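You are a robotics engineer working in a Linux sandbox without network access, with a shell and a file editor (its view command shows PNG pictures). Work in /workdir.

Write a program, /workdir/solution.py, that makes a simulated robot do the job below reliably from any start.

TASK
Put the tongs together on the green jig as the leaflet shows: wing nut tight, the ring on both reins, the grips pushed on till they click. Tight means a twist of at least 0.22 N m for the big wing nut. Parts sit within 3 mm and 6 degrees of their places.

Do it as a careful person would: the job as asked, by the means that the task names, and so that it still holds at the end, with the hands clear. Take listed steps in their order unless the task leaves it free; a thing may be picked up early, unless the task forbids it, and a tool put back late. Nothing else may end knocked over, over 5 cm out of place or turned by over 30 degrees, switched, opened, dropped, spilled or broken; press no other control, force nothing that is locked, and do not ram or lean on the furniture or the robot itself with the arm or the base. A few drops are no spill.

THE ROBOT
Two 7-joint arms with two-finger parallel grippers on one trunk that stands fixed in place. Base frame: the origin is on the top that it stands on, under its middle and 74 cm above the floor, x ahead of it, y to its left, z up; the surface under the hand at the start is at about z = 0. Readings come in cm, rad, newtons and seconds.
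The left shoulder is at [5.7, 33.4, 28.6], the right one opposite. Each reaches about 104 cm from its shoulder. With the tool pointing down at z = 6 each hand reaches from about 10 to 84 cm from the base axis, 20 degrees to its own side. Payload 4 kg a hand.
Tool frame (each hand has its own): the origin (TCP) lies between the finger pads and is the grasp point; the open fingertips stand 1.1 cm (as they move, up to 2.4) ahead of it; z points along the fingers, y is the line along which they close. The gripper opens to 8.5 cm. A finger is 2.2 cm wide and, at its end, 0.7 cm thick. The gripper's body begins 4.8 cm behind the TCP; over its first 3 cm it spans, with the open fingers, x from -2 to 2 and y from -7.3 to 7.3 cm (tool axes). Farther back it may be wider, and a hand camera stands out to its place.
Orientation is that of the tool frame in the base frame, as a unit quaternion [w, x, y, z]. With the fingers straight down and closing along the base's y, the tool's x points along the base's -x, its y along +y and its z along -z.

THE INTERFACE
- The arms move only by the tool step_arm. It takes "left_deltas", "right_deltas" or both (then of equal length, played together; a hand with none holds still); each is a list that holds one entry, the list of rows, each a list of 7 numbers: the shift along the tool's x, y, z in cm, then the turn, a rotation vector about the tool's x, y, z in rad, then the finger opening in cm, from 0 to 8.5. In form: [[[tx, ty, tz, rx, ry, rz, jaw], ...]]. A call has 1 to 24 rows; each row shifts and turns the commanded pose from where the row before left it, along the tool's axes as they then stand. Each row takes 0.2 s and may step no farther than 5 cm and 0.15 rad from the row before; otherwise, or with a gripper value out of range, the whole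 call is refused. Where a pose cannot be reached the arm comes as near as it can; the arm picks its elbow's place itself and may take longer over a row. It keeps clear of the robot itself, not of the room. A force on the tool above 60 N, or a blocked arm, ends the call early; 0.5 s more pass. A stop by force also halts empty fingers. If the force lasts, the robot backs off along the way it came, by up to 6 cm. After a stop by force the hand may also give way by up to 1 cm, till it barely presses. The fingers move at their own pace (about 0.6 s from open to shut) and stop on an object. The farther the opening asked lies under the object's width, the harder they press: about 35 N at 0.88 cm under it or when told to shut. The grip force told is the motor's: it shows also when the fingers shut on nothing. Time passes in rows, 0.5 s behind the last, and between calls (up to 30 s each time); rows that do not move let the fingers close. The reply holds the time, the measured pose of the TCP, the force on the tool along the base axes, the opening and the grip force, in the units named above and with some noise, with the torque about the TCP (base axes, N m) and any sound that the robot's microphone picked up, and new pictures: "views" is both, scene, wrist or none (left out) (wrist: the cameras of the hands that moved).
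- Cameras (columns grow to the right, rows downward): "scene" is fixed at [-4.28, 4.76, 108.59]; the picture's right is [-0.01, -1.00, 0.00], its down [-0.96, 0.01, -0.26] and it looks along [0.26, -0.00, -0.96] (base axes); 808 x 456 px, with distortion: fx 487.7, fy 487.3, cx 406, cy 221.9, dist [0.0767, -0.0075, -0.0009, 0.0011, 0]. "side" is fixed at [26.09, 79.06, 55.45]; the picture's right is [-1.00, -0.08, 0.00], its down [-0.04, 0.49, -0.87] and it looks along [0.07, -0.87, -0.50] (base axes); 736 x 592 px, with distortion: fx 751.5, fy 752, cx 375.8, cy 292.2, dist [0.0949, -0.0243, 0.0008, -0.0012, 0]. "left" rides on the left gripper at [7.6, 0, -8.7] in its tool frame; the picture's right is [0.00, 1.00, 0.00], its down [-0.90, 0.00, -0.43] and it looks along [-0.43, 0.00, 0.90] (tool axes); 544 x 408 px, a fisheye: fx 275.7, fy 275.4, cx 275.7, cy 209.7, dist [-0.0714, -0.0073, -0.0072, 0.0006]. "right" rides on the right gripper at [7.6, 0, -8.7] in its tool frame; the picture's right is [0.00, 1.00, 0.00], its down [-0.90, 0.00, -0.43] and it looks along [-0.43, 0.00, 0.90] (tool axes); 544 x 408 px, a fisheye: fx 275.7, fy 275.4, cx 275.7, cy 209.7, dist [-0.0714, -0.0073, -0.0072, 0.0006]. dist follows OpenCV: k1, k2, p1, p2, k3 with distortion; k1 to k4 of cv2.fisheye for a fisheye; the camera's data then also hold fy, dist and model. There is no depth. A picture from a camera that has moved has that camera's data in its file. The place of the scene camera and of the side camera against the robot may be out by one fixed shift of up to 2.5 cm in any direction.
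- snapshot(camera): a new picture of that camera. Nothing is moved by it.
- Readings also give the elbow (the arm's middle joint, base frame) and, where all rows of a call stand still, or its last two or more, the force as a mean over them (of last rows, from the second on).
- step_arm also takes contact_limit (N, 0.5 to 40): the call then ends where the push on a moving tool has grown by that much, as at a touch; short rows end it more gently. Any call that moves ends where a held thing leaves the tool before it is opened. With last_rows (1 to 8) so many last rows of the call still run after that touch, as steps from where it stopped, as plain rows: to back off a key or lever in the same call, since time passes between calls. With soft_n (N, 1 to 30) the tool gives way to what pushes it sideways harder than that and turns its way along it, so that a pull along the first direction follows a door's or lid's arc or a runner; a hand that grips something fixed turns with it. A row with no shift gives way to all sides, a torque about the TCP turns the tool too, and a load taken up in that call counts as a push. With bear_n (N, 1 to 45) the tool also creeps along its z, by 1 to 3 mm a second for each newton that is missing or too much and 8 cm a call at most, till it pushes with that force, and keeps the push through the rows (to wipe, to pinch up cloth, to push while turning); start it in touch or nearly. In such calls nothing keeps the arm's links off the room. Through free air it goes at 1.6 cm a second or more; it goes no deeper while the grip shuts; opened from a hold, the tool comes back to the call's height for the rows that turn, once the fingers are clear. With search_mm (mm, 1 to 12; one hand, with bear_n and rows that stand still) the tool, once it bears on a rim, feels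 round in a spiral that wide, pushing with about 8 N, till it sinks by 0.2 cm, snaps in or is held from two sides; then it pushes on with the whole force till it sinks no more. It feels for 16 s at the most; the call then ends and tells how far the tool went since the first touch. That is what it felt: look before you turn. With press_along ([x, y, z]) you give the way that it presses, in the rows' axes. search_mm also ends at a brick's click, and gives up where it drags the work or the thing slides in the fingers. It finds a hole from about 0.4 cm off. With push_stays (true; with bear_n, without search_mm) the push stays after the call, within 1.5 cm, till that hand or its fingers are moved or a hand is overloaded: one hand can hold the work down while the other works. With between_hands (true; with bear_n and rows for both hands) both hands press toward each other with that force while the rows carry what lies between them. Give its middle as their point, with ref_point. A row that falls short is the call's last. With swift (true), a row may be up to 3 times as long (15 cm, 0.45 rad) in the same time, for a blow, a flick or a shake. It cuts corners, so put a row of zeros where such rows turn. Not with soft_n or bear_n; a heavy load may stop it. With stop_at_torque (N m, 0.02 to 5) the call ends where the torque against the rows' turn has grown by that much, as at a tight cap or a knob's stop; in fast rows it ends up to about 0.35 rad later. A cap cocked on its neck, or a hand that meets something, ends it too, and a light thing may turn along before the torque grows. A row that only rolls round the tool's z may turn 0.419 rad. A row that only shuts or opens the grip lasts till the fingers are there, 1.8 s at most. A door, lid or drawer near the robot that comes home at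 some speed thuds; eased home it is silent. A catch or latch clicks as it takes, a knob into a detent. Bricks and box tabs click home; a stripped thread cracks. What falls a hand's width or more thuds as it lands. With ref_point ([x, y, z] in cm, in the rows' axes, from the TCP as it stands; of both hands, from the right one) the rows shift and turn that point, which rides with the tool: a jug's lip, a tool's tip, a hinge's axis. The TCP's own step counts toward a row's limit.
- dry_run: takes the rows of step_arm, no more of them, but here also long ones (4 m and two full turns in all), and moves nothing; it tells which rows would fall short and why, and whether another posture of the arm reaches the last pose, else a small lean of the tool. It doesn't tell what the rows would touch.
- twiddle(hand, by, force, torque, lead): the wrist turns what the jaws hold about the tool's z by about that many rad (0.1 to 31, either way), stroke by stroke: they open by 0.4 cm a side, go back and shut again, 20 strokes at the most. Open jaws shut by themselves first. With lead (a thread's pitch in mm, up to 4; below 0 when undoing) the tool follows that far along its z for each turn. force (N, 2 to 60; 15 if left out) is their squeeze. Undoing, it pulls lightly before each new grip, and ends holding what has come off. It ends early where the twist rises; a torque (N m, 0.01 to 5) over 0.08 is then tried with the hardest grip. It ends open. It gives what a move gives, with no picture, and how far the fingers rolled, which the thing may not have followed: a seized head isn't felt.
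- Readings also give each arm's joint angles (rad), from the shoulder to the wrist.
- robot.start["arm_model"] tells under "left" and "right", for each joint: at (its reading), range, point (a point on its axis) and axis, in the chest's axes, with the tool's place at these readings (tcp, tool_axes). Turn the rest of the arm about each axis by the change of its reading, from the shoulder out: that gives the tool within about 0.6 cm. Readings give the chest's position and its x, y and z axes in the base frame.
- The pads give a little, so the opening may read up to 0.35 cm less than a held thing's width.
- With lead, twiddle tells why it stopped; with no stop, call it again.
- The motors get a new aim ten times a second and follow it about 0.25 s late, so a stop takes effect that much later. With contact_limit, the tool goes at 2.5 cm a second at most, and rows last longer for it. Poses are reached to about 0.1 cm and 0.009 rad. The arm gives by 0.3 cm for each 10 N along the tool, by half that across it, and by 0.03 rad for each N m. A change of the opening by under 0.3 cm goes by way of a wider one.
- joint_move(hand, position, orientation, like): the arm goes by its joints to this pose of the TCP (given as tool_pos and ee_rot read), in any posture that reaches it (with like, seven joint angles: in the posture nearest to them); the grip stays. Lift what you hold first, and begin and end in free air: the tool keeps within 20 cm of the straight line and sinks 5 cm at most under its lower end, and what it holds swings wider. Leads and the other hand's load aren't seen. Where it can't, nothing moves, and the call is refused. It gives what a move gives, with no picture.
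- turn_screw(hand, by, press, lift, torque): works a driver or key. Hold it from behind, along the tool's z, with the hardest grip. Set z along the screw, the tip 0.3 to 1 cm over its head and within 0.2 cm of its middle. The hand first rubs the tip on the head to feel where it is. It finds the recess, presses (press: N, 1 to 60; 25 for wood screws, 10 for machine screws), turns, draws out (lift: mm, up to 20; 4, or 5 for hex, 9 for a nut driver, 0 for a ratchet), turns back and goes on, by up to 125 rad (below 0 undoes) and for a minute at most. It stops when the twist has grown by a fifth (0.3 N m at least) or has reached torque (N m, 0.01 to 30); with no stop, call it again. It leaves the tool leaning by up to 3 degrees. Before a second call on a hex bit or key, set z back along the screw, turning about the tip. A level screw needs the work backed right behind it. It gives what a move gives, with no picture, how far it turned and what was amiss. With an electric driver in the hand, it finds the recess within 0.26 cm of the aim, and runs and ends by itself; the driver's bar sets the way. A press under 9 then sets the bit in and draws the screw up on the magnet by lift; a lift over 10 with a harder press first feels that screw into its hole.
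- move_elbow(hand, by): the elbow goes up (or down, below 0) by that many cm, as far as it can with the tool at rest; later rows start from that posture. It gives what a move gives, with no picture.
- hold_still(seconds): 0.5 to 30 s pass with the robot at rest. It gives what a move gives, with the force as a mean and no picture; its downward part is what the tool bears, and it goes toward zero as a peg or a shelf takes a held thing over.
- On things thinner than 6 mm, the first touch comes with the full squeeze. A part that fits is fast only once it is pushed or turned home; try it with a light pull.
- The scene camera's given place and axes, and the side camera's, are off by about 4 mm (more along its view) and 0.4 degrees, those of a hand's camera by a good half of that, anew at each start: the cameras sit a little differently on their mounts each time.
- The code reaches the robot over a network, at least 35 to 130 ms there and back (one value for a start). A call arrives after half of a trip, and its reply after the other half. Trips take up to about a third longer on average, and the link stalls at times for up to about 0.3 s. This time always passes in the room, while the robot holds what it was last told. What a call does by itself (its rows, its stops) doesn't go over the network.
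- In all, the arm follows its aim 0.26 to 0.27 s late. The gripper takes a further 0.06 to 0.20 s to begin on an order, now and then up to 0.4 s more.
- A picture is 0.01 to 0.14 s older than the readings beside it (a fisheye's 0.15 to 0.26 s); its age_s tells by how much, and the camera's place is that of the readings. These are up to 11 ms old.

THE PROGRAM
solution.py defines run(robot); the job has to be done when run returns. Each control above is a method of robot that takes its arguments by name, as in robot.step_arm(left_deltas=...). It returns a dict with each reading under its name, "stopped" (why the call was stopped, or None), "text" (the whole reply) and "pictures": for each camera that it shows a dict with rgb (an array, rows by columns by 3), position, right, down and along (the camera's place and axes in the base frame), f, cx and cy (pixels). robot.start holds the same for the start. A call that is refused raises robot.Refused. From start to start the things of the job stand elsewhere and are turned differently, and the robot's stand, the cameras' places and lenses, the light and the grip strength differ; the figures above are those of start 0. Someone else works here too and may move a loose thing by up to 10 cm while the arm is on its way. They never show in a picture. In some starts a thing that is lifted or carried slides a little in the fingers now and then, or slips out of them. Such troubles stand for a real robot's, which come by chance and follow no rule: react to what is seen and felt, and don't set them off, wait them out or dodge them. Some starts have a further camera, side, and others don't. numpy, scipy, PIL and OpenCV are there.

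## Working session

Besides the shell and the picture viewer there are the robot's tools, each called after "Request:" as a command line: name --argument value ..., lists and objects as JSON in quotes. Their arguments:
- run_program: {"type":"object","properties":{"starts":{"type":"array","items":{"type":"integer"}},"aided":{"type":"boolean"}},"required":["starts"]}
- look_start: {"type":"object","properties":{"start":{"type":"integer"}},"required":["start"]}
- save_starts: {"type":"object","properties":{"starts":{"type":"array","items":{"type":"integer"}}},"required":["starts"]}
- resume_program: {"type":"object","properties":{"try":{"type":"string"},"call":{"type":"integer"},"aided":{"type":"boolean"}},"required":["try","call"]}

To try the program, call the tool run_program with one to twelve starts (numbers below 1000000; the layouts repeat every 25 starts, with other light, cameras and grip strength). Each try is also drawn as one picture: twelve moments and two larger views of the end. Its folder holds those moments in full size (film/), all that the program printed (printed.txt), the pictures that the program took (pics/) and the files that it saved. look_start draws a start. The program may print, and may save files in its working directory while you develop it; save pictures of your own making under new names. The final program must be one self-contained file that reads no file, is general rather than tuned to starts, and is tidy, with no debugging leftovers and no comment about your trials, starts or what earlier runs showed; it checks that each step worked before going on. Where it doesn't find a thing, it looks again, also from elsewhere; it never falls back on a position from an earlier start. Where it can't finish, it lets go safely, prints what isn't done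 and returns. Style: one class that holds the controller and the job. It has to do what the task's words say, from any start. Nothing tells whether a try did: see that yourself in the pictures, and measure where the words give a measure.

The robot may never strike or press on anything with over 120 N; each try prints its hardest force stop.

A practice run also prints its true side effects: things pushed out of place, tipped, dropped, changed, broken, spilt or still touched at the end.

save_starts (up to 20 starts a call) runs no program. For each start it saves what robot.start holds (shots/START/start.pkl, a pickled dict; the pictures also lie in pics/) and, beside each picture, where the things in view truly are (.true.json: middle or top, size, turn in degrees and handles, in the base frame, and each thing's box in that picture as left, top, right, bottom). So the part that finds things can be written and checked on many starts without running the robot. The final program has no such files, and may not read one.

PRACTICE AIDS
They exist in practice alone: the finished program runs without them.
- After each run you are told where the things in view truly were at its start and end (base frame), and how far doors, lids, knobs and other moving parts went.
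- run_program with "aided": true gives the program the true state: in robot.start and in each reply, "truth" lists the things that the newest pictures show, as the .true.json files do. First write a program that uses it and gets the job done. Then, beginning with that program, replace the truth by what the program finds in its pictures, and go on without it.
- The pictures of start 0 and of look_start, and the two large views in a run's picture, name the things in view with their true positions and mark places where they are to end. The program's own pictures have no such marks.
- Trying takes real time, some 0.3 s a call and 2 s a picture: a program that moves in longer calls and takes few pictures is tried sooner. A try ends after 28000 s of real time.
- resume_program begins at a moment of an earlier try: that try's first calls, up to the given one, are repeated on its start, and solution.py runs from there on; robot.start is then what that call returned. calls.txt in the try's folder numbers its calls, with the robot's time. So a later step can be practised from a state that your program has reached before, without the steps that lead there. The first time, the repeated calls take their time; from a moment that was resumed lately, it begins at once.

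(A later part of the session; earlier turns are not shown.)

```bash
cd /workdir; cat src/a_head.py src/a_tables.py | cut -c1-200
```

```text
"""Put the tongs together on the green jig.

Lengths are in cm, angles in rad, forces in N. Poses are 4 x 4 matrices. The jig's frame has its origin
on the table under the bolt's pocket and its x axis along the reins.
"""
from collections import namedtuple
from functools import lru_cache
from itertools import chain, islice, product
from operator import attrgetter
from types import SimpleNamespace as Record

import cv2
import numpy as np
from numpy.linalg import inv, norm
from scipy.ndimage import distance_transform_edt
from scipy.optimize import least_squares
from scipy.spatial import ConvexHull
from scipy.spatial.transform import Rotation

PI = np.pi
DEGREE = PI / 180
UP = np.array([0.0, 0.0, 1.0])
FLIP = np.diag([-1.0, 1.0, -1.0, 1.0])

# Mean and spread of log(red / green), log(green / blue) and log(brightness), relative to the table.
COLOURS = {
    "table": ((0.0, 0.0, -0.1), (0.035, 0.06, 0.3)),
    "green": ((-0.58, -0.1, -0.45), (0.12, 0.08, 0.42)),
    "brown": ((0.13, 0.05, -0.5), (0.045, 0.08, 0.3)),
    "orange": ((0.29, 0.26, -0.35), (0.08, 0.13, 0.35)),
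    "brass": ((0.08, 0.58, -0.3), (0.07, 0.24, 0.45)),
    "steel": ((-0.13, -0.27, -0.1), (0.05, 0.09, 0.4)),
    "black": ((-0.11, -0.26, -0.95), (0.07, 0.11, 0.33)),
    "paper": ((-0.14, -0.23, 0.4), (0.03, 0.05, 0.22)),
}


# ---------------------------------------------------------------------------------------------- geometry

def pose(position=(0, 0, 0), turn=(0, 0, 0)):
    """A pose from a position and a rotation vector."""
    matrix = np.eye(4)
    matrix[:3, :3] = cv2.Rodrigues(np.array(turn, float))[0]
    matrix[:3, 3] = position
    return matrix


def level(position, yaw=0.0):
    return pose(position, yaw * UP)


def raised(frame, height):
    return pose(height * UP) @ frame


def moved(frame, points):
    return points @ frame[:3, :3].T + frame[:3, 3]


def turn_of(frame):
    return Rotation.from_matrix(frame[:3, :3]).as_rotvec()


def apart(first, second):
    """The distance and the angle between two poses."""
    return norm(first[:3, 3] - second[:3, 3]), norm(turn_of(inv(first) @ second))


def box(x0, x1, y0, y1, z0, z1):
    return np.array(list(product((x0, x1), (y0, y1), (z0, z1))), float)


def lathe(profile, at=(0, 0), sides=20):
    """Corners of an upright turned body; the profile lists heights and radii (across the flats)."""
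    angles = (np.arange(sides) + 0.5) * 2 * PI / sides
    unit = np.c_[np.cos(angles), np.sin(angles)] / np.cos(PI / sides)
    return np.array([[*(at + radius * way), height] for height, radius in profile for way in unit])


def rod(*sections, sides=8):
    """Corners of a bar that runs along x through sections (x, y, z, radius)."""
    return np.vstack([lathe([(x, radius)], (y, z), sides)[:, [2, 0, 1]] for x, y, z, radius in sections])


def extruded(section, half, axis):
    return np.vstack([np.insert(np.array(section, float), axis, side, axis=1) for side in (-half, half)])


def shape(pieces, spacing=0.3, yaws=(0, 2 * PI), cell=0.25):
    """A thing made of convex pieces (corners, colour), with points along its edges.

    A piece of colour "any" is traced by its edges alone; one without a colour only takes up room.
    The thing is looked for on a grid of this cell size, within this range of yaws.
    """
    solids, edges, colours = [], [], []
    for corners, colour in pieces:
        hull = ConvexHull(corners)
        low, high = corners.min(0), corners.max(0)
        planes = np.vstack([hull.equations, np.c_[np.eye(3), -high], np.c_[-np.eye(3), low]])
        solids.append(Record(planes=np.unique(planes.round(5), axis=0), colour=colour,
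                             centre=(low + high) / 2, radius=norm(high - low) / 2))
        for face, corner in product(range(len(hull.simplices)), range(3)):
            other = hull.neighbors[face, corner]
            normals = hull.equations[[face, other], :3]
            if other > face and normals[0] @ normals[1] < 0.9995:
                a, b = corners[np.delete(hull.simplices[face], corner)]
                count = int(norm(b - a) / spacing) + 1
                edges += [[a + (b - a) * (k + 0.5) / count, (b - a) / count, *normals] for k in range(count)]
                colours += [colour or ""] * count
    edges = np.array(edges)
    return Record(solids=solids, points=edges[:, 0], steps=edges[:, 1], normals=edges[:, 2:],
                  colours=np.array(colours), radius=norm(edges[:, 0], axis=1).max(),
                  low=edges[:, 0].min(0), high=edges[:, 0].max(0), yaws=yaws, cell=cell)


def fingertip(opening):
    """How far the fingertips stand ahead of the TCP."""
    return 1.1 + 0.92 * (np.sqrt(5.715 ** 2 - (opening / 2 - 0.49) ** 2) - 4.3)


@lru_cache(None)
def hand_shape(opening):
    gap, end = opening / 2, fingertip(opening)
    pad = [(gap, end), (gap + 0.7, end), (gap + 1.0, end - 0.8), (gap + 1.0, end - 3.8), (gap, end - 3.8)]
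    swing = 0.6 - np.arcsin((gap - 0.49) / 5.715)
    y, z = 3.06 + 3.17 * np.cos(swing), -8.35 + 3.17 * np.sin(swing)
    links = [(gap + 0.1, end - 4.1), (gap + 0.8, end - 3.7), (gap + 2.8, end - 4.4), (gap + 3.1, end - 5.2),
             (y + 0.7, z + 0.3), (y + 0.5, z - 0.6), (3.0, -9.2), (0.6, -8.0)]
    pieces = [extruded(section, half, 0) * (1, side, 1)
              for section, half in ((pad, 1.1), (links, 1.95)) for side in (-1, 1)]
    pieces += [box(-2, 2, -3.6, 3.6, -9, -4.9), lathe([(-6.2, 2.0), (-8.0, 3.8), (-11.0, 4.5), (-31.0, 4.6)], sides=8),
               box(4, 9.8, -1.7, 1.7, -12.5, -7.4), box(-7, -3, -2, 2, -14, -8.5), box(3, 8.4, -4.7, 4.7, -16, -12.5)]
    return shape([(corners, None) for corners in pieces], spacing=0.5)


def tong_half(side):
    rein = [(1.3, -0.55, -0.55, 0.45), (2.7, -1.1, -0.38, 0.56), (4.9, -1.73, 0, 0.55), (8.3, -2.32, 0, 0.5),
            (19.75, -2.32, 0, 0.44)]
    pieces = [(lathe([(-0.97, 1.65), (-0.13, 1.65)]), "steel"), (lathe([(-0.97, 0.55), (-0.13, 0.55)]), "any"),
              (box(-7.45, -2.2, 0.21, 1.0, -0.97, 0.97), "steel"), (box(-2.4, -1, 0.21, 1.0, -0.97, -0.13), None),
              (rod((19.7, -2.32, 0, 0.33), (23.3, -2.32, 0, 0.31), (23.8, -2.32, 0, 0.15)), "steel")]
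    pieces += [(rod(a, b), "steel") for a, b in zip(rein, rein[1:])]
    return shape([(corners * (1, side, side), colour) for corners, colour in pieces], cell=0.35)


def washer(radius, colour):
    return shape([(lathe([(0, radius), (0.23, radius)]), colour), (lathe([(0, 0.54), (0.23, 0.54)]), "any")],
                 yaws=(0, 0))


SHANK = lathe([(0.68, 0.49), (4.15, 0.49), (4.3, 0.38)], sides=16)
WING = extruded([(0.7, 0.25), (1.1, 0.2), (1.75, 0.75), (2.3, 1.5), (2.25, 1.9), (1.9, 2.15), (1.55, 2.0),
                 (0.7, 0.85)], 0.17, 1)
RING = extruded([(y * a, z * b) for y, z in ((3.25, 0.45), (3.1, 0.8), (2.75, 0.95))
                 for a, b in product((-1, 1), repeat=2)], 0.7, 0)
GRIP = shape([(rod((-3.05, 0, 0, 0.88), (-2.4, 0, 0, 1.1), (3.75, 0, 0, 1.1), (4.25, 0, 0, 0.8)), "orange"),
              (rod((-4.25, 0, 0, 0.9), (-3.05, 0, 0, 0.9), sides=16), "brass")])
SHAPES = {
    "leaflet": shape([(extruded([(-9.65, 0), (-9.4, 0), (5.5, 26.35), (5.25, 26.5)], 21, 0), "paper"),
                      (extruded([(-9.0, 0), (9.65, 0), (5.3, 25.4)], 21, 0), None)],
                     spacing=1.0, yaws=(-0.75 * PI, -0.25 * PI), cell=0.6),
    "jig": shape([(box(-4.95, 15.97, -4.95, 4.95, 0, 0.65), "green"), (box(-2, 2, -2, 2, 0.65, 3.36), "green"),
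                  (box(-2, 2, -2, 2, 3.36, 3.85), "steel"), (box(-0.97, 0.97, -0.97, 0.97, 3.8, 3.86), "any"),
                  (box(12.55, 14.5, -3.66, 3.66, 0.65, 4.48), "green")]
                 + [(box(12.55, 14.5, y - 0.4, y + 0.4, 4.4, 5.6), None) for y in (-3.2, -1.4, 1.4, 3.2)]
                 + [(lathe([(0.65, 0.58), (1.15, 0.58)], at, 6), "any") for at in product((-3.7, 10), (-3.82, 3.82))],
                 spacing=0.4, cell=0.5),
    "rest": shape([(box(-12.5, 12.5, -6, 6, 0, 0.6), None)]
                  + [(box(x - 0.8, x + 0.8, -6, 6, 0.6, top), None)
                     for x, top in ((-11.4, 1.6), (4.1, 2.1), (11.4, 2.1))], spacing=0.5),
    "peg board": shape([(box(-5.45, 5.45, -2.45, 2.45, 0, 1.15), "brown")]
                       + [(lathe([(1.15, 0.7), (2.2, 0.7)], (x, 0), 8), None) for x in (-3, 3)], yaws=(0, PI)),
    "bolt": shape([(box(-0.85, 0.85, -0.85, 0.85, 0, 0.68), "black"), (SHANK, "steel")], spacing=0.2, yaws=(0, PI / 2)),
    "shank": shape([(SHANK.clip((-1, -1, 0.9)), "steel")], spacing=0.2),
    "lower half": tong_half(1),
    "upper half": tong_half(-1),
    "brass washer": washer(1.3, "brass"),
    "steel washer": washer(1.17, "steel"),
    "wing nut": shape([(lathe([(0, 0.9), (1.0, 0.86)]), "steel"), (lathe([(0.9, 0.5), (1.01, 0.5)]), "any"),
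                       (WING, "steel"), (WING * (-1, 1, 1), "steel")], spacing=0.2, yaws=(0, PI)),
    "ring": shape([(RING, "black"), (box(-0.7, 0.7, -2.92, 2.92, -0.62, 0.62), "any")], yaws=(0, PI)),
    "first grip": GRIP,
    "second grip": GRIP,
}
TRUNK = shape([(corners, None) for corners in (
    lathe([(0, 4.7), (6.3, 4.7), (9, 3)], sides=12), box(-10, 7.2, -2.4, 2.4, 8.7, 10.4),
    np.vstack([box(-1, 3, -2, 2, 9, 10), box(-22, -18, -2, 2, 69, 70)]))], spacing=0.8)


def gap_between(first, first_pose, second, second_pose, enough):
    """The distance between two things, up to `enough`; below zero where they overlap."""
    gap = enough
    for a, b, relative in ((first, second, inv(second_pose) @ first_pose),
                           (second, first, inv(first_pose) @ second_pose)):
        points = moved(relative, a.points)
        points = points[((points > b.low - gap) & (points < b.high + gap)).all(1)]
        for solid in b.solids if len(points) else ():
            near = points[((points - solid.centre) ** 2).sum(1) < (solid.radius + gap) ** 2]
            if len(near):
                gap = min(gap, (near @ solid.planes[:, :3].T + solid.planes[:, 3]).max(1).min())
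    return gap


def clearance(thing, frame, others):
    """The least distance from a thing to others (shape, pose, margin), less their margins."""
    return min(gap_between(thing, frame, other, place, margin + 3) - margin for other, place, margin in others)


def lowest(thing, frame):
    return (thing.points @ frame[2, :3]).min() + frame[2, 3]


def on_table(thing, frame):
    return raised(frame, -lowest(thing, frame))


def laid_down(thing, frame, topples):
    """The nearest pose in which a thing rests on the table, upright or toppled to either side in one of these ways."""
    tops = [UP] + [lying[2, :3] * (side, side, 1) for lying in topples for side in (1, -1)]
    top = max((frame[:3, :3] @ top for top in tops), key=lambda top: top[2])
    axis, middle = np.cross(top, UP) + 1e-9 * frame[:3, 0], pose(moved(frame, (thing.low + thing.high) / 2))
    turn = pose(turn=axis / norm(axis) * np.arccos(np.clip(top[2], -1, 1)))
    return on_table(thing, middle @ turn @ inv(middle) @ frame)


def way_up(out, height, step):
    """Shifts, a step apart, on the way that goes sideways by the shift `out` and then up."""
    count = int(norm(out[:3, 3]) / step + 0.9)
    return ([pose(out[:3, 3] * (k + 1) / count) for k in range(count)]
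            + [raised(out, rise) for rise in np.arange(step, height + 0.01, step)])


def overhang(tool):
    """A cost for a hand that reaches out over the side of the worktop, where there may be a wall."""
    sideways = moved(tool, hand_shape(8.5).points)[:, 1]
    return max(WORKTOP[0, 1] - sideways.min(), sideways.max() - WORKTOP[1, 1], 0) / 2


def hidden(points, eye, things):
    """Which points are hidden from the eye by things (shape, pose, margin)."""
    result = np.zeros(len(points), bool)
    for thing, frame, margin in things:
        local, lens = moved(inv(frame), points), moved(inv(frame), eye)
        ways = lens - local
        lengths = (ways ** 2).sum(1)
        for solid in thing.solids:
            normals, offsets = solid.planes[:, :3], solid.planes[:, 3] - margin
            if (normals @ lens + offsets).max() < 0:
                continue
            offset = local - solid.centre
            along = np.clip(-(offset * ways).sum(1) / lengths, 0, 1)
            near = ((offset + along[:, None] * ways) ** 2).sum(1) < (solid.radius + 2 * abs(margin)) ** 2
            near = np.flatnonzero(near & ~result)
            slope = ways[near] @ normals.T + 1e-9
            cross = -(local[near] @ normals.T + offsets) / slope
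            result[near] = (np.where(slope < 0, cross, 0).max(1, initial=0)
                            < np.where(slope > 0, cross, 1).min(1, initial=1))
    return result


def plan_view(thing, frame, count=110):
    """Points (position, colour, weight) that a thing covers from above, and points just beside it."""
    cell, size = thing.cell / 2, int(thing.radius / thing.cell) * 2 + 14
    grid = np.stack(np.meshgrid(*[np.arange(-size, size + 1) * cell] * 2), -1)
    top, bottom = np.full(grid.shape[:2], -99.0), np.full(grid.shape[:2], 99.0)
    colours = np.full(grid.shape[:2], "", "U8")
    for solid in (solid for solid in thing.solids if solid.colour):
        normals = solid.planes[:, :3] @ frame[:3, :3].T + 1e-7 * UP
        heights = -(grid @ normals[:, :2].T + solid.planes[:, 3]) / normals[:, 2]
        high, low = heights[..., normals[:, 2] > 0].min(-1), heights[..., normals[:, 2] < 0].max(-1)
        over = (low < high) & (high > top - 1e-3)
        top[over], colours[over] = high[over], solid.colour
        bottom = np.where(low < high, np.minimum(bottom, low), bottom)
    away, nearest = distance_transform_edt(top == -99, return_indices=True)
    samples, random = [], np.random.default_rng(0)
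    areas = {colour: np.sum(colours == colour) for colour in COLOURS if colour in colours}
    for colour, area in areas.items():
        share = np.sqrt(area) / np.sqrt(list(areas.values())).sum()
        beside = (away >= 4) & (away <= 7) & (colours[tuple(nearest)] == colour)
        for region, heights, sign in ((colours == colour, top, 1), (beside, ((top + bottom) / 2)[tuple(nearest)], -1)):
            region &= heights < 10
            spots = random.permutation(np.c_[grid[region], heights[region]])[:int(count * share) + 1]
            samples += [(spot, colour, sign * share / len(spots)) for spot in spots]
    return samples


# ---------------------------------------------------------------------------------------------- pictures

def project(view, points, camera=None):
    """Pixel positions of points; those out of the lens's field land far outside the picture."""
    local = moved(inv(view.camera if camera is None else camera), points)
    x, y, z = local[..., 0], local[..., 1], local[..., 2]
    off_axis = np.hypot(x, y) + 1e-9
    angle = np.arctan2(off_axis, z)
    if view.fisheye:
        scale = angle * np.polyval([*view.lens[::-1], 1], angle ** 2) / off_axis
        x, y = x * scale, y * scale
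    else:
        k1, k2, p1, p2, k3 = view.lens
        x, y = x / np.maximum(z, 0.1), y / np.maximum(z, 0.1)
        square = x * x + y * y
        scale = np.polyval([k3, k2, k1, 1], square)
        x, y = (x * scale + 2 * p1 * x * y + p2 * (square + 2 * x * x),
                y * scale + p1 * (square + 2 * y * y) + 2 * p2 * x * y)
    return np.where(angle[..., None] < 1.1, np.stack([x, y], -1) * view.focal + view.centre, -999.0)


def in_picture(view, pixels):
    inside = ((pixels > 4) & (pixels < np.array(view.rgb.shape[1::-1]) - 5)).all(-1)
    return inside & (norm(pixels - view.centre, axis=-1) < (255 if view.fisheye else np.inf))


def lookup(image, pixels):
    return cv2.remap(image, pixels.astype(np.float32), None, cv2.INTER_LINEAR)


def colour_shares(rgb, table):
    """For each colour, how likely each pixel is to show it, given the colour of the table."""
    logs = np.log(cv2.GaussianBlur(rgb, (0, 0), 0.6) + 4) - np.log(table + 4)
    tones = np.dstack([logs[..., 0] - logs[..., 1], logs[..., 1] - logs[..., 2], logs.mean(2)])
    odds = {colour: ((1 + (((tones - mean) / spread) ** 2).sum(2) / 8) ** -5.5 / np.prod(spread)).astype(np.float32)
            for colour, (mean, spread) in COLOURS.items()}
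    odds["table"] *= 3
    total = sum(odds.values())
    shares = {colour: value / total for colour, value in odds.items()}
    shares["steel"], shares["paper"] = (shares["steel"] + shares["paper"] + 0.5 * shares["black"],
                                        shares["paper"] + 0.5 * shares["steel"])
    return shares


def trace(view, thing, frame, others, reach):
    """Match the visible edges of a thing with edges in the picture, up to `reach` pixels away."""
    eye = view.camera[:3, 3]
    facing = np.einsum("ijk,ik->ij", thing.normals, moved(inv(frame), eye) - thing.points) > 0
    sharp = (thing.normals[:, 0] * thing.normals[:, 1]).sum(1) < 0.5
    outline = facing[:, 0] != facing[:, 1]
    index = np.flatnonzero((outline | (facing.all(1) & sharp)) & (thing.colours != ""))
    points = moved(frame, thing.points[index])
    seen = in_picture(view, project(view, points)) & ~hidden(points, eye, [(thing, frame, -0.04), *others])
    expected, index = len(index), index[seen]
    if len(index) < 8:
        return None
    local = thing.points[index]
    pixels, ahead, out = (project(view, moved(frame, local + step))
                          for step in (0, thing.steps[index], 0.05 * thing.normals[index].sum(1)))
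    length = norm(ahead - pixels, axis=1) + 1e-9
    across = (ahead - pixels)[:, ::-1] * (1, -1) / length[:, None]
    across *= np.where(((out - pixels) * across).sum(1) < 0, -1, 1)[:, None]
    offsets = np.arange(-reach - 2, reach + 2.1, 0.5)
    lines = pixels[:, None] + offsets[:, None] * across[:, None]
    tones, share = lookup(view.tones, lines), np.zeros(lines.shape[:2])
    for colour in set(thing.colours[index]) & set(COLOURS):
        chosen = thing.colours[index] == colour
        share[chosen] = lookup(view.shares[colour], lines[chosen])
    slope = 0.4 * norm(tones[:, 4:] - tones[:, :-4], axis=2) / (tones[..., 0].mean(1, keepdims=True) + 20)
    before, strength, after = slope[:, 1:-3], slope[:, 2:-2], slope[:, 3:-1]
    contrast = (share[:, :-8] + share[:, 1:-7] - share[:, 7:-1] - share[:, 8:]) / 2
    peaks = strength * (strength >= np.maximum(before, after))
    merit = np.sqrt(peaks) * (0.6 + np.maximum(contrast, -0.3)) * np.exp(-0.5 * (offsets[4:-4] / reach) ** 2)
    best = np.arange(len(index)), merit.argmax(1)
    bend = np.maximum(2 * strength[best] - before[best] - after[best], 1e-6)
    shift = offsets[4:-4][best[1]] + np.clip(0.25 * (after[best] - before[best]) / bend, -0.25, 0.25)
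    weight, tolerance = np.minimum(length / 3, 1), max(0.06 * view.focal[0] / norm(eye - frame[:3, 3]), 1)
    match = np.sqrt(np.clip((peaks[best] - 0.03) / 0.1, 0, 1)) * np.exp(-0.5 * (shift / tolerance) ** 2)
    rim = weight * outline[index] * np.isin(thing.colours[index], list(COLOURS))
    inside, outside = (rim @ share @ (np.abs(offsets - side) < 0.6) / (3 * rim.sum() + 1e-9) for side in (-2.5, 2.5))
    return Record(points=local, pixels=pixels + shift[:, None] * across, across=across, seen=len(index) / expected,
                  weight=np.sqrt(weight) * np.clip((peaks[best] - 0.04) / 0.16, 0, 1),
                  support=np.average(match, weights=weight), inside=inside, outside=outside)


# ---------------------------------------------------------------------------------------------- parts

# A way to grip a part: the fingers close `across` it at a `point`, with their tips `depth` past that point.
# A hold that `mounts` is good enough to put the part in its seat; the others only serve to move it.
# In a `rough` one the part may turn as the fingers shut. The tips may have to reach `under` the part.
# A part too flat for the rounded fingertips is pinched by the pads' corners, with the hand tilted by `pinch`.
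Hold = namedtuple("Hold", "point across width depth opening cost mounts rough under pinch",
                  defaults=(True, False, 0.0, 0.0))


def holds(point, angles, width, depth, cost=0.0, slope=0, **style):
    """Ways to grip a part at a point, closing along lines with these headings and this slope (in degrees)."""
    line = np.array([np.cos(slope * DEGREE), 0, np.sin(slope * DEGREE)])
    return [Hold(np.array(point), moved(level((0, 0, 0), angle), line), width, depth, round(width + margin, 1),
                 cost + extra, **style)
            for angle in np.multiply(angles, DEGREE) for margin, extra in ((1.5, 0), (0.8, 0.7))]


def rough_holds(thing, frame):
    """Ways to close the fingers round a piece of a lying part from any side, where it may turn as they shut."""
    ways = []
    for angle, end, spare in product(np.arange(0, PI, 15 * DEGREE), (0, -1, 1), (0, 0.8)):
        heading = inv(frame) @ level((0, 0, 0), angle)
        cloud = moved(inv(heading), thing.points)
        length, bottom = np.ptp(cloud[:, 1]), cloud[:, 2].min() + spare
        middle = cloud[:, 1].min() + length / 2 + end * min(length / 2 - 0.3, 2.5)
        piece = cloud[(np.abs(cloud[:, 1] - middle) < 1.3) & (cloud[:, 2] >= bottom)]
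        if len(piece) and np.ptp(piece[:, 0]) < 7.6 and np.ptp(piece[:, 2]) > 0.6 * spare:
            (left, _, _), (right, _, top) = piece.min(0), piece.max(0)
            point = moved(heading, np.array([(left + right) / 2, middle, (bottom + top) / 2]))
            ways.append(Hold(point, heading[:3, 0], 0.3, (top - bottom) / 2, round(right - left + 0.8, 1),
                             3 + abs(end) + spare, mounts=False, rough=True))
    return ways


def part(seat, entry, ways, rests=0.0, holder=None, topples=(), yaws=1, force=4.0, feel=False, short=0.5, drop=0.0):
    """A part: its seat in the jig's frame, the way back from there to where it enters, and its holds.

    It lies ready at the height `rests`, on its `holder`; `topples` are the turns, in degrees, that it may lie in
    after a fall. It fits at so many `yaws`, is pushed till it meets `force`, may have to `feel` for its hole,
    may seem to end up to `short` of its seat, and may be let go `drop` above it.
    """
    return Record(seat=np.array(seat, float), entry=np.array(entry, float), holds=ways, rests=rests, holder=holder,
                  topples=[pose(turn=np.multiply(turn, DEGREE)) for turn in topples], yaws=yaws, force=force,
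                  feel=feel, short=short, drop=drop)


def rein_holds(side):
    return ([hold for slope, cost in ((0, 0), (14, 6), (-14, 6))
             for hold in holds((4.3, 1.56 * side, 0), [90 + 16 * side], 1.16, 0.9, cost, slope)
             + holds((6.6, 2.03 * side, 0), [90 + 10 * side], 1.1, 0.9, cost + 0.8, slope)]
            + holds((9.5, 2.32 * side, 0), [90], 1.0, 0.35, 2.5)
            + holds((0, 0, 0.55 * side), [60, 90, 120], 3.3, 0.4, 2.0, mounts=False)
            + holds((-3.4, -0.6 * side, 0), [90], 0.8, 0.8, 3.0, mounts=False)
            + holds((12.5, 2.32 * side, 0), [90], 0.95, 0.6, 3.5, mounts=False))


def washer_holds(width):
    pinches = [holds((0, 0, 0.4), AROUND, width, 0.15, cost, pinch=tilt * DEGREE)
               for tilt, cost in ((52, 1.0), (35, 5.0), (-35, 5.5))]
    return sum(pinches, holds((0, 0, 0.12), AROUND, width, 0.42, under=0.9))


AROUND = range(0, 180, 30)
NUT_HOLDS = (holds((0, 0, 0.6), [90], 1.75, 0.45) + holds((0, 0, 1.6), [0], 4.6, 0.8, 1.0, mounts=False)
             + [hold for end in (-1.8, 1.8) for hold in holds((end, 0, 1.6), [90], 0.34, 0.6, 1.5, mounts=False)])
RING_HOLDS = (holds((0, 0, 0), [90], 6.6, 0.65) + holds((0, 0, 0), [90], 6.6, 0.15, 1.5)
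              + [hold for end in (0, -2, 2)
                 for hold in holds((0, end, 0.6), [0], 1.4, 0.7, abs(end) / 2, mounts=False)])
GRIP_HOLDS = [hold for along in (0, -1.2, 1.6) for depth in (0.75, 0.25)
              for hold in holds((along, 0, 0), [90], 2.2, depth, 0.5 * abs(along) + 2 * (0.75 - depth))]
WASHER = dict(rests=2.2, holder="peg board", topples=[(0, 0, 0)], yaws=12, force=3, feel=True, drop=1.2)
HALF = dict(rests=2.58, topples=[(0, 0, 0), (180, 0, 0)], feel=True)
PARTS = {
    "bolt": part((0, 0, 3.38), (0, 0, 1.8), holds((0, 0, 2.4), AROUND, 0.96, 1.0),
                 topples=[(0, 96, 0)], yaws=4, feel=True, short=0.24),
    "lower half": part((0, 0, 5.08), (0, 0, 4.8), rein_holds(-1), **HALF),
    "brass washer": part((0, 0, 4.95), (0, 0, 3.9), washer_holds(2.6), **WASHER),
    "upper half": part((0, 0, 5.08), (0, 0, 3.8), rein_holds(1), **HALF),
    "steel washer": part((0, 0, 6.05), (0, 0, 2.8), washer_holds(2.34), **WASHER),
    "wing nut": part((0, 0, 7.2), (0, 0, 1.7), NUT_HOLDS, topples=[(92, 0, 0), (119, 0, 0)], yaws=12, force=3),
    "ring": part((17.1, 0, 5.05), (8.6, 0, 0), RING_HOLDS, rests=0.97, topples=[(0, 90, 0)], yaws=2, force=8),
    "first grip": part((24.08, 2.32, 5.08), (5, 0, 0), GRIP_HOLDS, rests=1.1, force=14),
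    "second grip": part((24.08, -2.32, 5.08), (5, 0, 0), GRIP_HOLDS, rests=1.1, force=14),
}
ON_REST = {"lower half": pose((-6.4, -2.2, 2.58)), "upper half": pose((-6.4, 2.2, 2.58))}
NUT_DOWN = 6.3
NUT_TORQUE = 0.45
NUT_STROKES = 9
NUDGES = [(0, 0), (0, 0), (0.15, 0), (-0.15, 0), (0, 0.15), (0, -0.15), (0.2, 0.2), (-0.2, -0.2)]

WORKTOP = np.array([(2.0, -70.0), (76.0, 57.0)])
CAMERA_PLACE = np.array([7.6, 0, -8.65])
SAFE_HEIGHT = 10.0
TILTS = np.array([0, -15, 15, -30, 30, -45, 45, -60, 60]) * DEGREE

# How well a thing's edges and colours must match a picture.
PLAUSIBLE, LIKELY, CERTAIN = 0.44, 0.56, 0.69
UNSEEN = Record(pose=np.eye(4), quality=0.0, seen=0.0)
quality = attrgetter("quality")

# Expected spreads of a pose: shifts along, and turns about, the axes x, y and z.
FIXED = (0, 0, 0, 0, 0, 0)
ON_TABLE = (1.0, 1.0, 0, 0, 0, 0.3)
ANYHOW = (1.0, 1.0, 0.3, 0.1, 0.1, 0.3)
TUMBLED = (1.0, 1.0, 1.0, 0.3, 0.3, 0.3)
IN_SEAT = (0.3, 0.3, 0.1, 0.03, 0.03, 0.05)
SLID = (0, 0.02, 0.3, 0, 0, 0)
SWUNG = (0, 0.02, 0.3, 0.005, 0.08, 0.02)
HAND_MOUNT = (0.3, 0.3, 0.3, 0.006, 0.006, 0.006)
SCENE_MOUNT = (1.5, 1.5, 1.5, 0.004, 0.004, 0.004)
```

```bash
cd /workdir; cat src/b_arm.py
```

```text
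class TongsJob:
    """The controller of both arms and the steps of the job. A setback is raised as a RuntimeError."""

    def __init__(self, robot):
        self.robot, self.reading = robot, robot.start
        self.arms = {side: self.read_arm(side) for side in ("right", "left")}
        self.places, self.mountings, self.table_colours = {}, {}, {}
        self.mounted, self.strayed, self.mirages, self.tried, self.strokes = set(), set(), [], [], 0

    # ------------------------------------------------------------------------------------------ the arms

    def read_arm(self, side):
        model, chest = self.reading["arm_model"][side], pose(self.reading["chest position"])
        chest[:3, :3] = np.transpose(self.reading["chest axes"])
        home = pose(model["tcp"])
        home[:3, :3] = Rotation.from_matrix(np.transpose(model["tool_axes"])).as_matrix()
        axes, points = np.array(model["axis"]) @ chest[:3, :3].T, moved(chest, np.array(model["point"]))
        shoulder, sign = np.array([*points[0, :2], points[1, 2]]), 1 if side == "left" else -1
        arm = Record(side=side, sign=sign, zero=np.array(model["at"]), home=chest @ home, points=points,
                     axes=axes / norm(axes, axis=1)[:, None], limits=np.array(model["range"]), shoulder=shoulder,
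                     base=shape([(lathe([(0, 5), (35, 6.5)], shoulder[:2], 8), None)], spacing=1.0),
                     wrist=np.array([0, 0, moved(inv(chest @ home), points[5])[2]]),
                     parking=level((35, 43 * sign, 30), PI) @ FLIP, postures={},
                     jaw=round(min(self.reading[side + "_gripper_width"], 8.5), 1), load=None, way_out=None)
        arm.aim = self.tool(arm)
        return arm

    def sense(self, arm, name):
        return np.array(self.reading[f"{arm.side}_{name}"], float)

    def tool(self, arm):
        """The measured pose of the TCP."""
        frame = pose(self.sense(arm, "tool_pos"))
        frame[:3, :3] = Rotation.from_quat(np.roll(self.sense(arm, "ee_rot"), -1)).as_matrix()
        return frame

    def hand(self, arm):
        return hand_shape(round(float(np.clip(self.sense(arm, "gripper_width"), 0, 8.5)), 1))

    def held(self, arm):
        return self.tool(arm) @ inv(arm.load.grasp)

    @staticmethod
    def linkage(arm, joints):
        """The tool's pose and the points and axes of the joints at these joint angles."""
        frame, points, axes = np.eye(4), [], []
        for point, axis, angle in zip(arm.points, arm.axes, joints - arm.zero):
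            points.append(moved(frame, point))
            axes.append(frame[:3, :3] @ axis)
            step = pose(turn=axis * angle)
            step[:3, 3] = point - step[:3, :3] @ point
            frame = frame @ step
        return frame @ arm.home, np.array(points), np.array(axes)

    def solve(self, arm, frame, swing):
        """Joint angles for a tool pose, with the elbow swung outward by this angle; None if there are none."""
        way = moved(frame, arm.wrist) - arm.shoulder
        across = np.cross(UP, way)
        across = moved(pose(turn=-swing * arm.sign * way / norm(way)), across / norm(across))
        joints = np.array([-arm.sign * np.arctan2(way[1], way[0]), 0.7, 0, 1.7, 0, 0.8, 0])
        tool, _, axes = self.linkage(arm, joints)
        joints[6] = turn_of(inv(tool) @ frame)[2] * np.sign(axes[6] @ tool[:3, 2])
        for _ in range(30):
            tool, points, axes = self.linkage(arm, joints)
            error = np.r_[(frame - tool)[:3, 3] / 30, turn_of(frame @ inv(tool)),
                          (arm.shoulder - points[3]) @ across / 30]
            if np.abs(error).max() < 1e-3:
                return (joints + PI) % (2 * PI) - PI
            slopes = np.vstack([np.cross(axes, tool[:3, 3] - points).T / 30, axes.T,
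                                np.cross(axes, points[3] - points) @ across / 30 * (np.arange(7) < 3)])
            change = slopes.T @ np.linalg.solve(slopes @ slopes.T + 1e-3 * np.eye(7), error)
            joints = joints + change * min(1, 0.5 / np.abs(change).max())
        return None

    def posture(self, arm, frame):
        """The handiest joint angles for a tool pose and their cost, which is infinite out of reach."""
        key = (frame.round(2) + 0.0).tobytes()
        if key not in arm.postures:
            best, reach = Record(joints=None, cost=np.inf), norm(moved(frame, arm.wrist) - arm.shoulder)
            for swing in (0.25, 0, 0.5, -0.25, 0.75) if 25 < reach < 71.5 else ():
                joints = self.solve(arm, frame, swing) if abs(swing - 0.25) < best.cost else None
                if joints is not None:
                    slack = np.minimum(joints - arm.limits[:, 0], arm.limits[:, 1] - joints)
                    cost = abs(swing - 0.25) + 6 * np.maximum((0.5, 0.2, 0.4, 0.2, 0.4, 0.3, 0.5) - slack, 0).sum()
                    if (slack > (0.1, 0.1, 0.1, 0.04, 0.1, 0.1, 0.2)).all() and cost < best.cost:
                        best = Record(joints=joints, cost=cost)
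            arm.postures[key] = Record(joints=best.joints, cost=best.cost + max(reach - 62, 0) / 5)
        return arm.postures[key]

    # ------------------------------------------------------------------------------------------ moving

    def order(self, arm, control, yielding=False, **arguments):
        """Make a call that moves an arm. Only a `yielding` one may be stopped or end off its aim."""
        self.reading = getattr(self.robot, control)(**arguments)
        stopped, astray = self.reading["stopped"], apart(self.tool(arm), arm.aim)[0] > 0.7
        if stopped or astray or "bear_n" in arguments:
            arm.aim = self.tool(arm)
        if arm.load and ("left the tool" in (stopped or "") or self.sense(arm, "grip_force") < 5
                         or self.sense(arm, "gripper_width") < max(arm.load.width - 0.6, arm.load.width / 2)):
            name = arm.load.name
            self.let_go(arm)
            self.places[name] = raised(self.places[name], min(4.5 - lowest(SHAPES[name], self.places[name]), 0))
            raise RuntimeError(f"the {name} has left the fingers")
        if (stopped or astray) and not yielding:
            raise RuntimeError(f"the {arm.side} hand did not get where it was sent ({stopped})")
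        return bool(stopped)

    def step(self, arm, shifts, **options):
        """Play rows of shifts and turns; they are rounded as the robot rounds them, without adding up errors."""
        grain = np.repeat((0.01, 0.0001), 3)
        shifts = np.diff(np.round(np.cumsum(shifts, axis=0) / grain), axis=0, prepend=0) * grain
        rows = [[*shift, float(arm.jaw)] for shift in shifts.tolist()]
        return self.order(arm, "step_arm", bool(set(options) - {"views"}), **{arm.side + "_deltas": [rows]}, **options)

    def move(self, arm, frame, pace=2.0, **options):
        """Take the tool straight to a pose, `pace` cm a row; tells whether a touch ended the way early."""
        shift, turn = (inv(arm.aim) @ frame)[:3, 3], turn_of(inv(arm.aim) @ frame)
        count = int(max(norm(shift) / pace, norm(turn) / 0.12)) + 1
        if count > 24:
            halfway = arm.aim @ pose(shift / 2, turn / 2)
            return self.move(arm, halfway, pace, **options) or self.move(arm, frame, pace, **options)
        arm.aim = frame
        return self.step(arm, [np.r_[moved(pose(turn=-turn * row / count), shift), turn] / count
                               for row in range(count)], **options)

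    def roll(self, arm, angle, **options):
        """Turn the tool about its own axis; tells whether it was stopped."""
        count = int(abs(angle) / 0.33) + 1
        arm.aim = arm.aim @ pose(turn=angle * UP)
        return self.step(arm, [(0, 0, 0, 0, 0, angle / count)] * count, **options)

    def set_jaw(self, arm, opening):
        arm.jaw = opening
        self.step(arm, np.zeros((2, 6)))

    def overhead(self, frame, load=None):
        """A tool pose raised till the hand and its load are above the work."""
        bottom = lowest(hand_shape(0.0), frame)
        if load:
            bottom = min(bottom, lowest(SHAPES[load.name], frame @ inv(load.grasp)))
        return raised(frame, max(SAFE_HEIGHT - bottom, 0))

    def rise(self, arm):
        """Go up into free air, first backing out if the hand has slid in under something."""
        if arm.way_out is not None:
            way_out, arm.way_out = arm.way_out, None
            self.move(arm, raised(arm.aim, 0.2), contact_limit=10)
            self.move(arm, raised(way_out, 0.2), pace=0.4, contact_limit=10)
        top = self.overhead(arm.aim, arm.load)
        if apart(top, arm.aim)[0] > 0.6:
            self.move(arm, top, pace=1.5)

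    def obstacles(self, places, but=(), arm=None):
        """What a hand has to keep away from, as (shape, pose, margin)."""
        things = [(SHAPES[name], frame, 0.4 * (name == "leaflet")) for name, frame in places.items() if name not in but]
        things += [(TRUNK, np.eye(4), 0.7)] + [(other.base, np.eye(4), 1.5) for other in self.arms.values()]
        parked = [other.parking for other in self.arms.values() if arm and other is not arm]
        return things + [(hand_shape(8.5), frame, 4.0) for frame in parked]

    def way_is_free(self, arm, route):
        """Whether the hand and its load stay clear while the joints take them through these poses."""
        things = [(thing, frame, margin / 2) for thing, frame, margin in self.obstacles(self.places, arm=arm)]
        stations = [self.sense(arm, "joint angles")] + [self.posture(arm, stop).joints for stop in route]
        if any(joints is None for joints in stations):
            return False

        def room(joints):
            tool = self.linkage(arm, joints)[0]
            movers = [(self.hand(arm), tool)]
            movers += [(SHAPES[arm.load.name], tool @ inv(arm.load.grasp))] if arm.load else []
            return min(min(lowest(*mover) - SAFE_HEIGHT + 3.4, clearance(*mover, things)) for mover in movers)

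        needed = min(1.0, room(stations[0]) - 0.1, room(stations[-1]) - 0.1)
        return all(room(joints) > needed for start, end in zip(stations, stations[1:])
                   for joints in np.linspace(start, end, int(np.abs(end - start).max() / 0.1) + 3)[1:-1])

    def swing(self, arm, frame):
        """Go by the joints to a pose; tells whether the robot knew a way."""
        before, arm.aim = arm.aim, frame
        try:
            self.order(arm, "joint_move", hand=arm.side, position=frame[:3, 3].tolist(),
                       orientation=np.roll(Rotation.from_matrix(frame[:3, :3]).as_quat(), 1).tolist(),
                       like=self.posture(arm, frame).joints.tolist())
        except self.robot.Refused:
            arm.aim = before
        return arm.aim is frame

    def travel(self, arm, frame):
        """Go up, and by the joints to a pose in free air. The other arm makes room first."""
        for other in self.arms.values():
            if other is not arm and frame is not arm.parking:
                self.park(other)
        self.rise(arm)
        hub = level((36, 20 * arm.sign, 30), PI) @ FLIP
        for before, detour, after in ((0, 0, 0), (0, 0, 6), (6, 0, 6), (0, 1, 0), (12, 1, 0), (12, 1, 12)):
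            route = ([raised(arm.aim, before)] * (before > 0) + [hub] * detour
                     + [raised(frame, after)] * (after > 0) + [frame])
            if arm.aim is frame or (self.way_is_free(arm, route) and all(self.swing(arm, stop) for stop in route)):
                return
        raise RuntimeError(f"the {arm.side} hand has no free way")

    def park(self, arm):
        if apart(arm.aim, arm.parking)[0] > 1:
            self.travel(arm, arm.parking)
```

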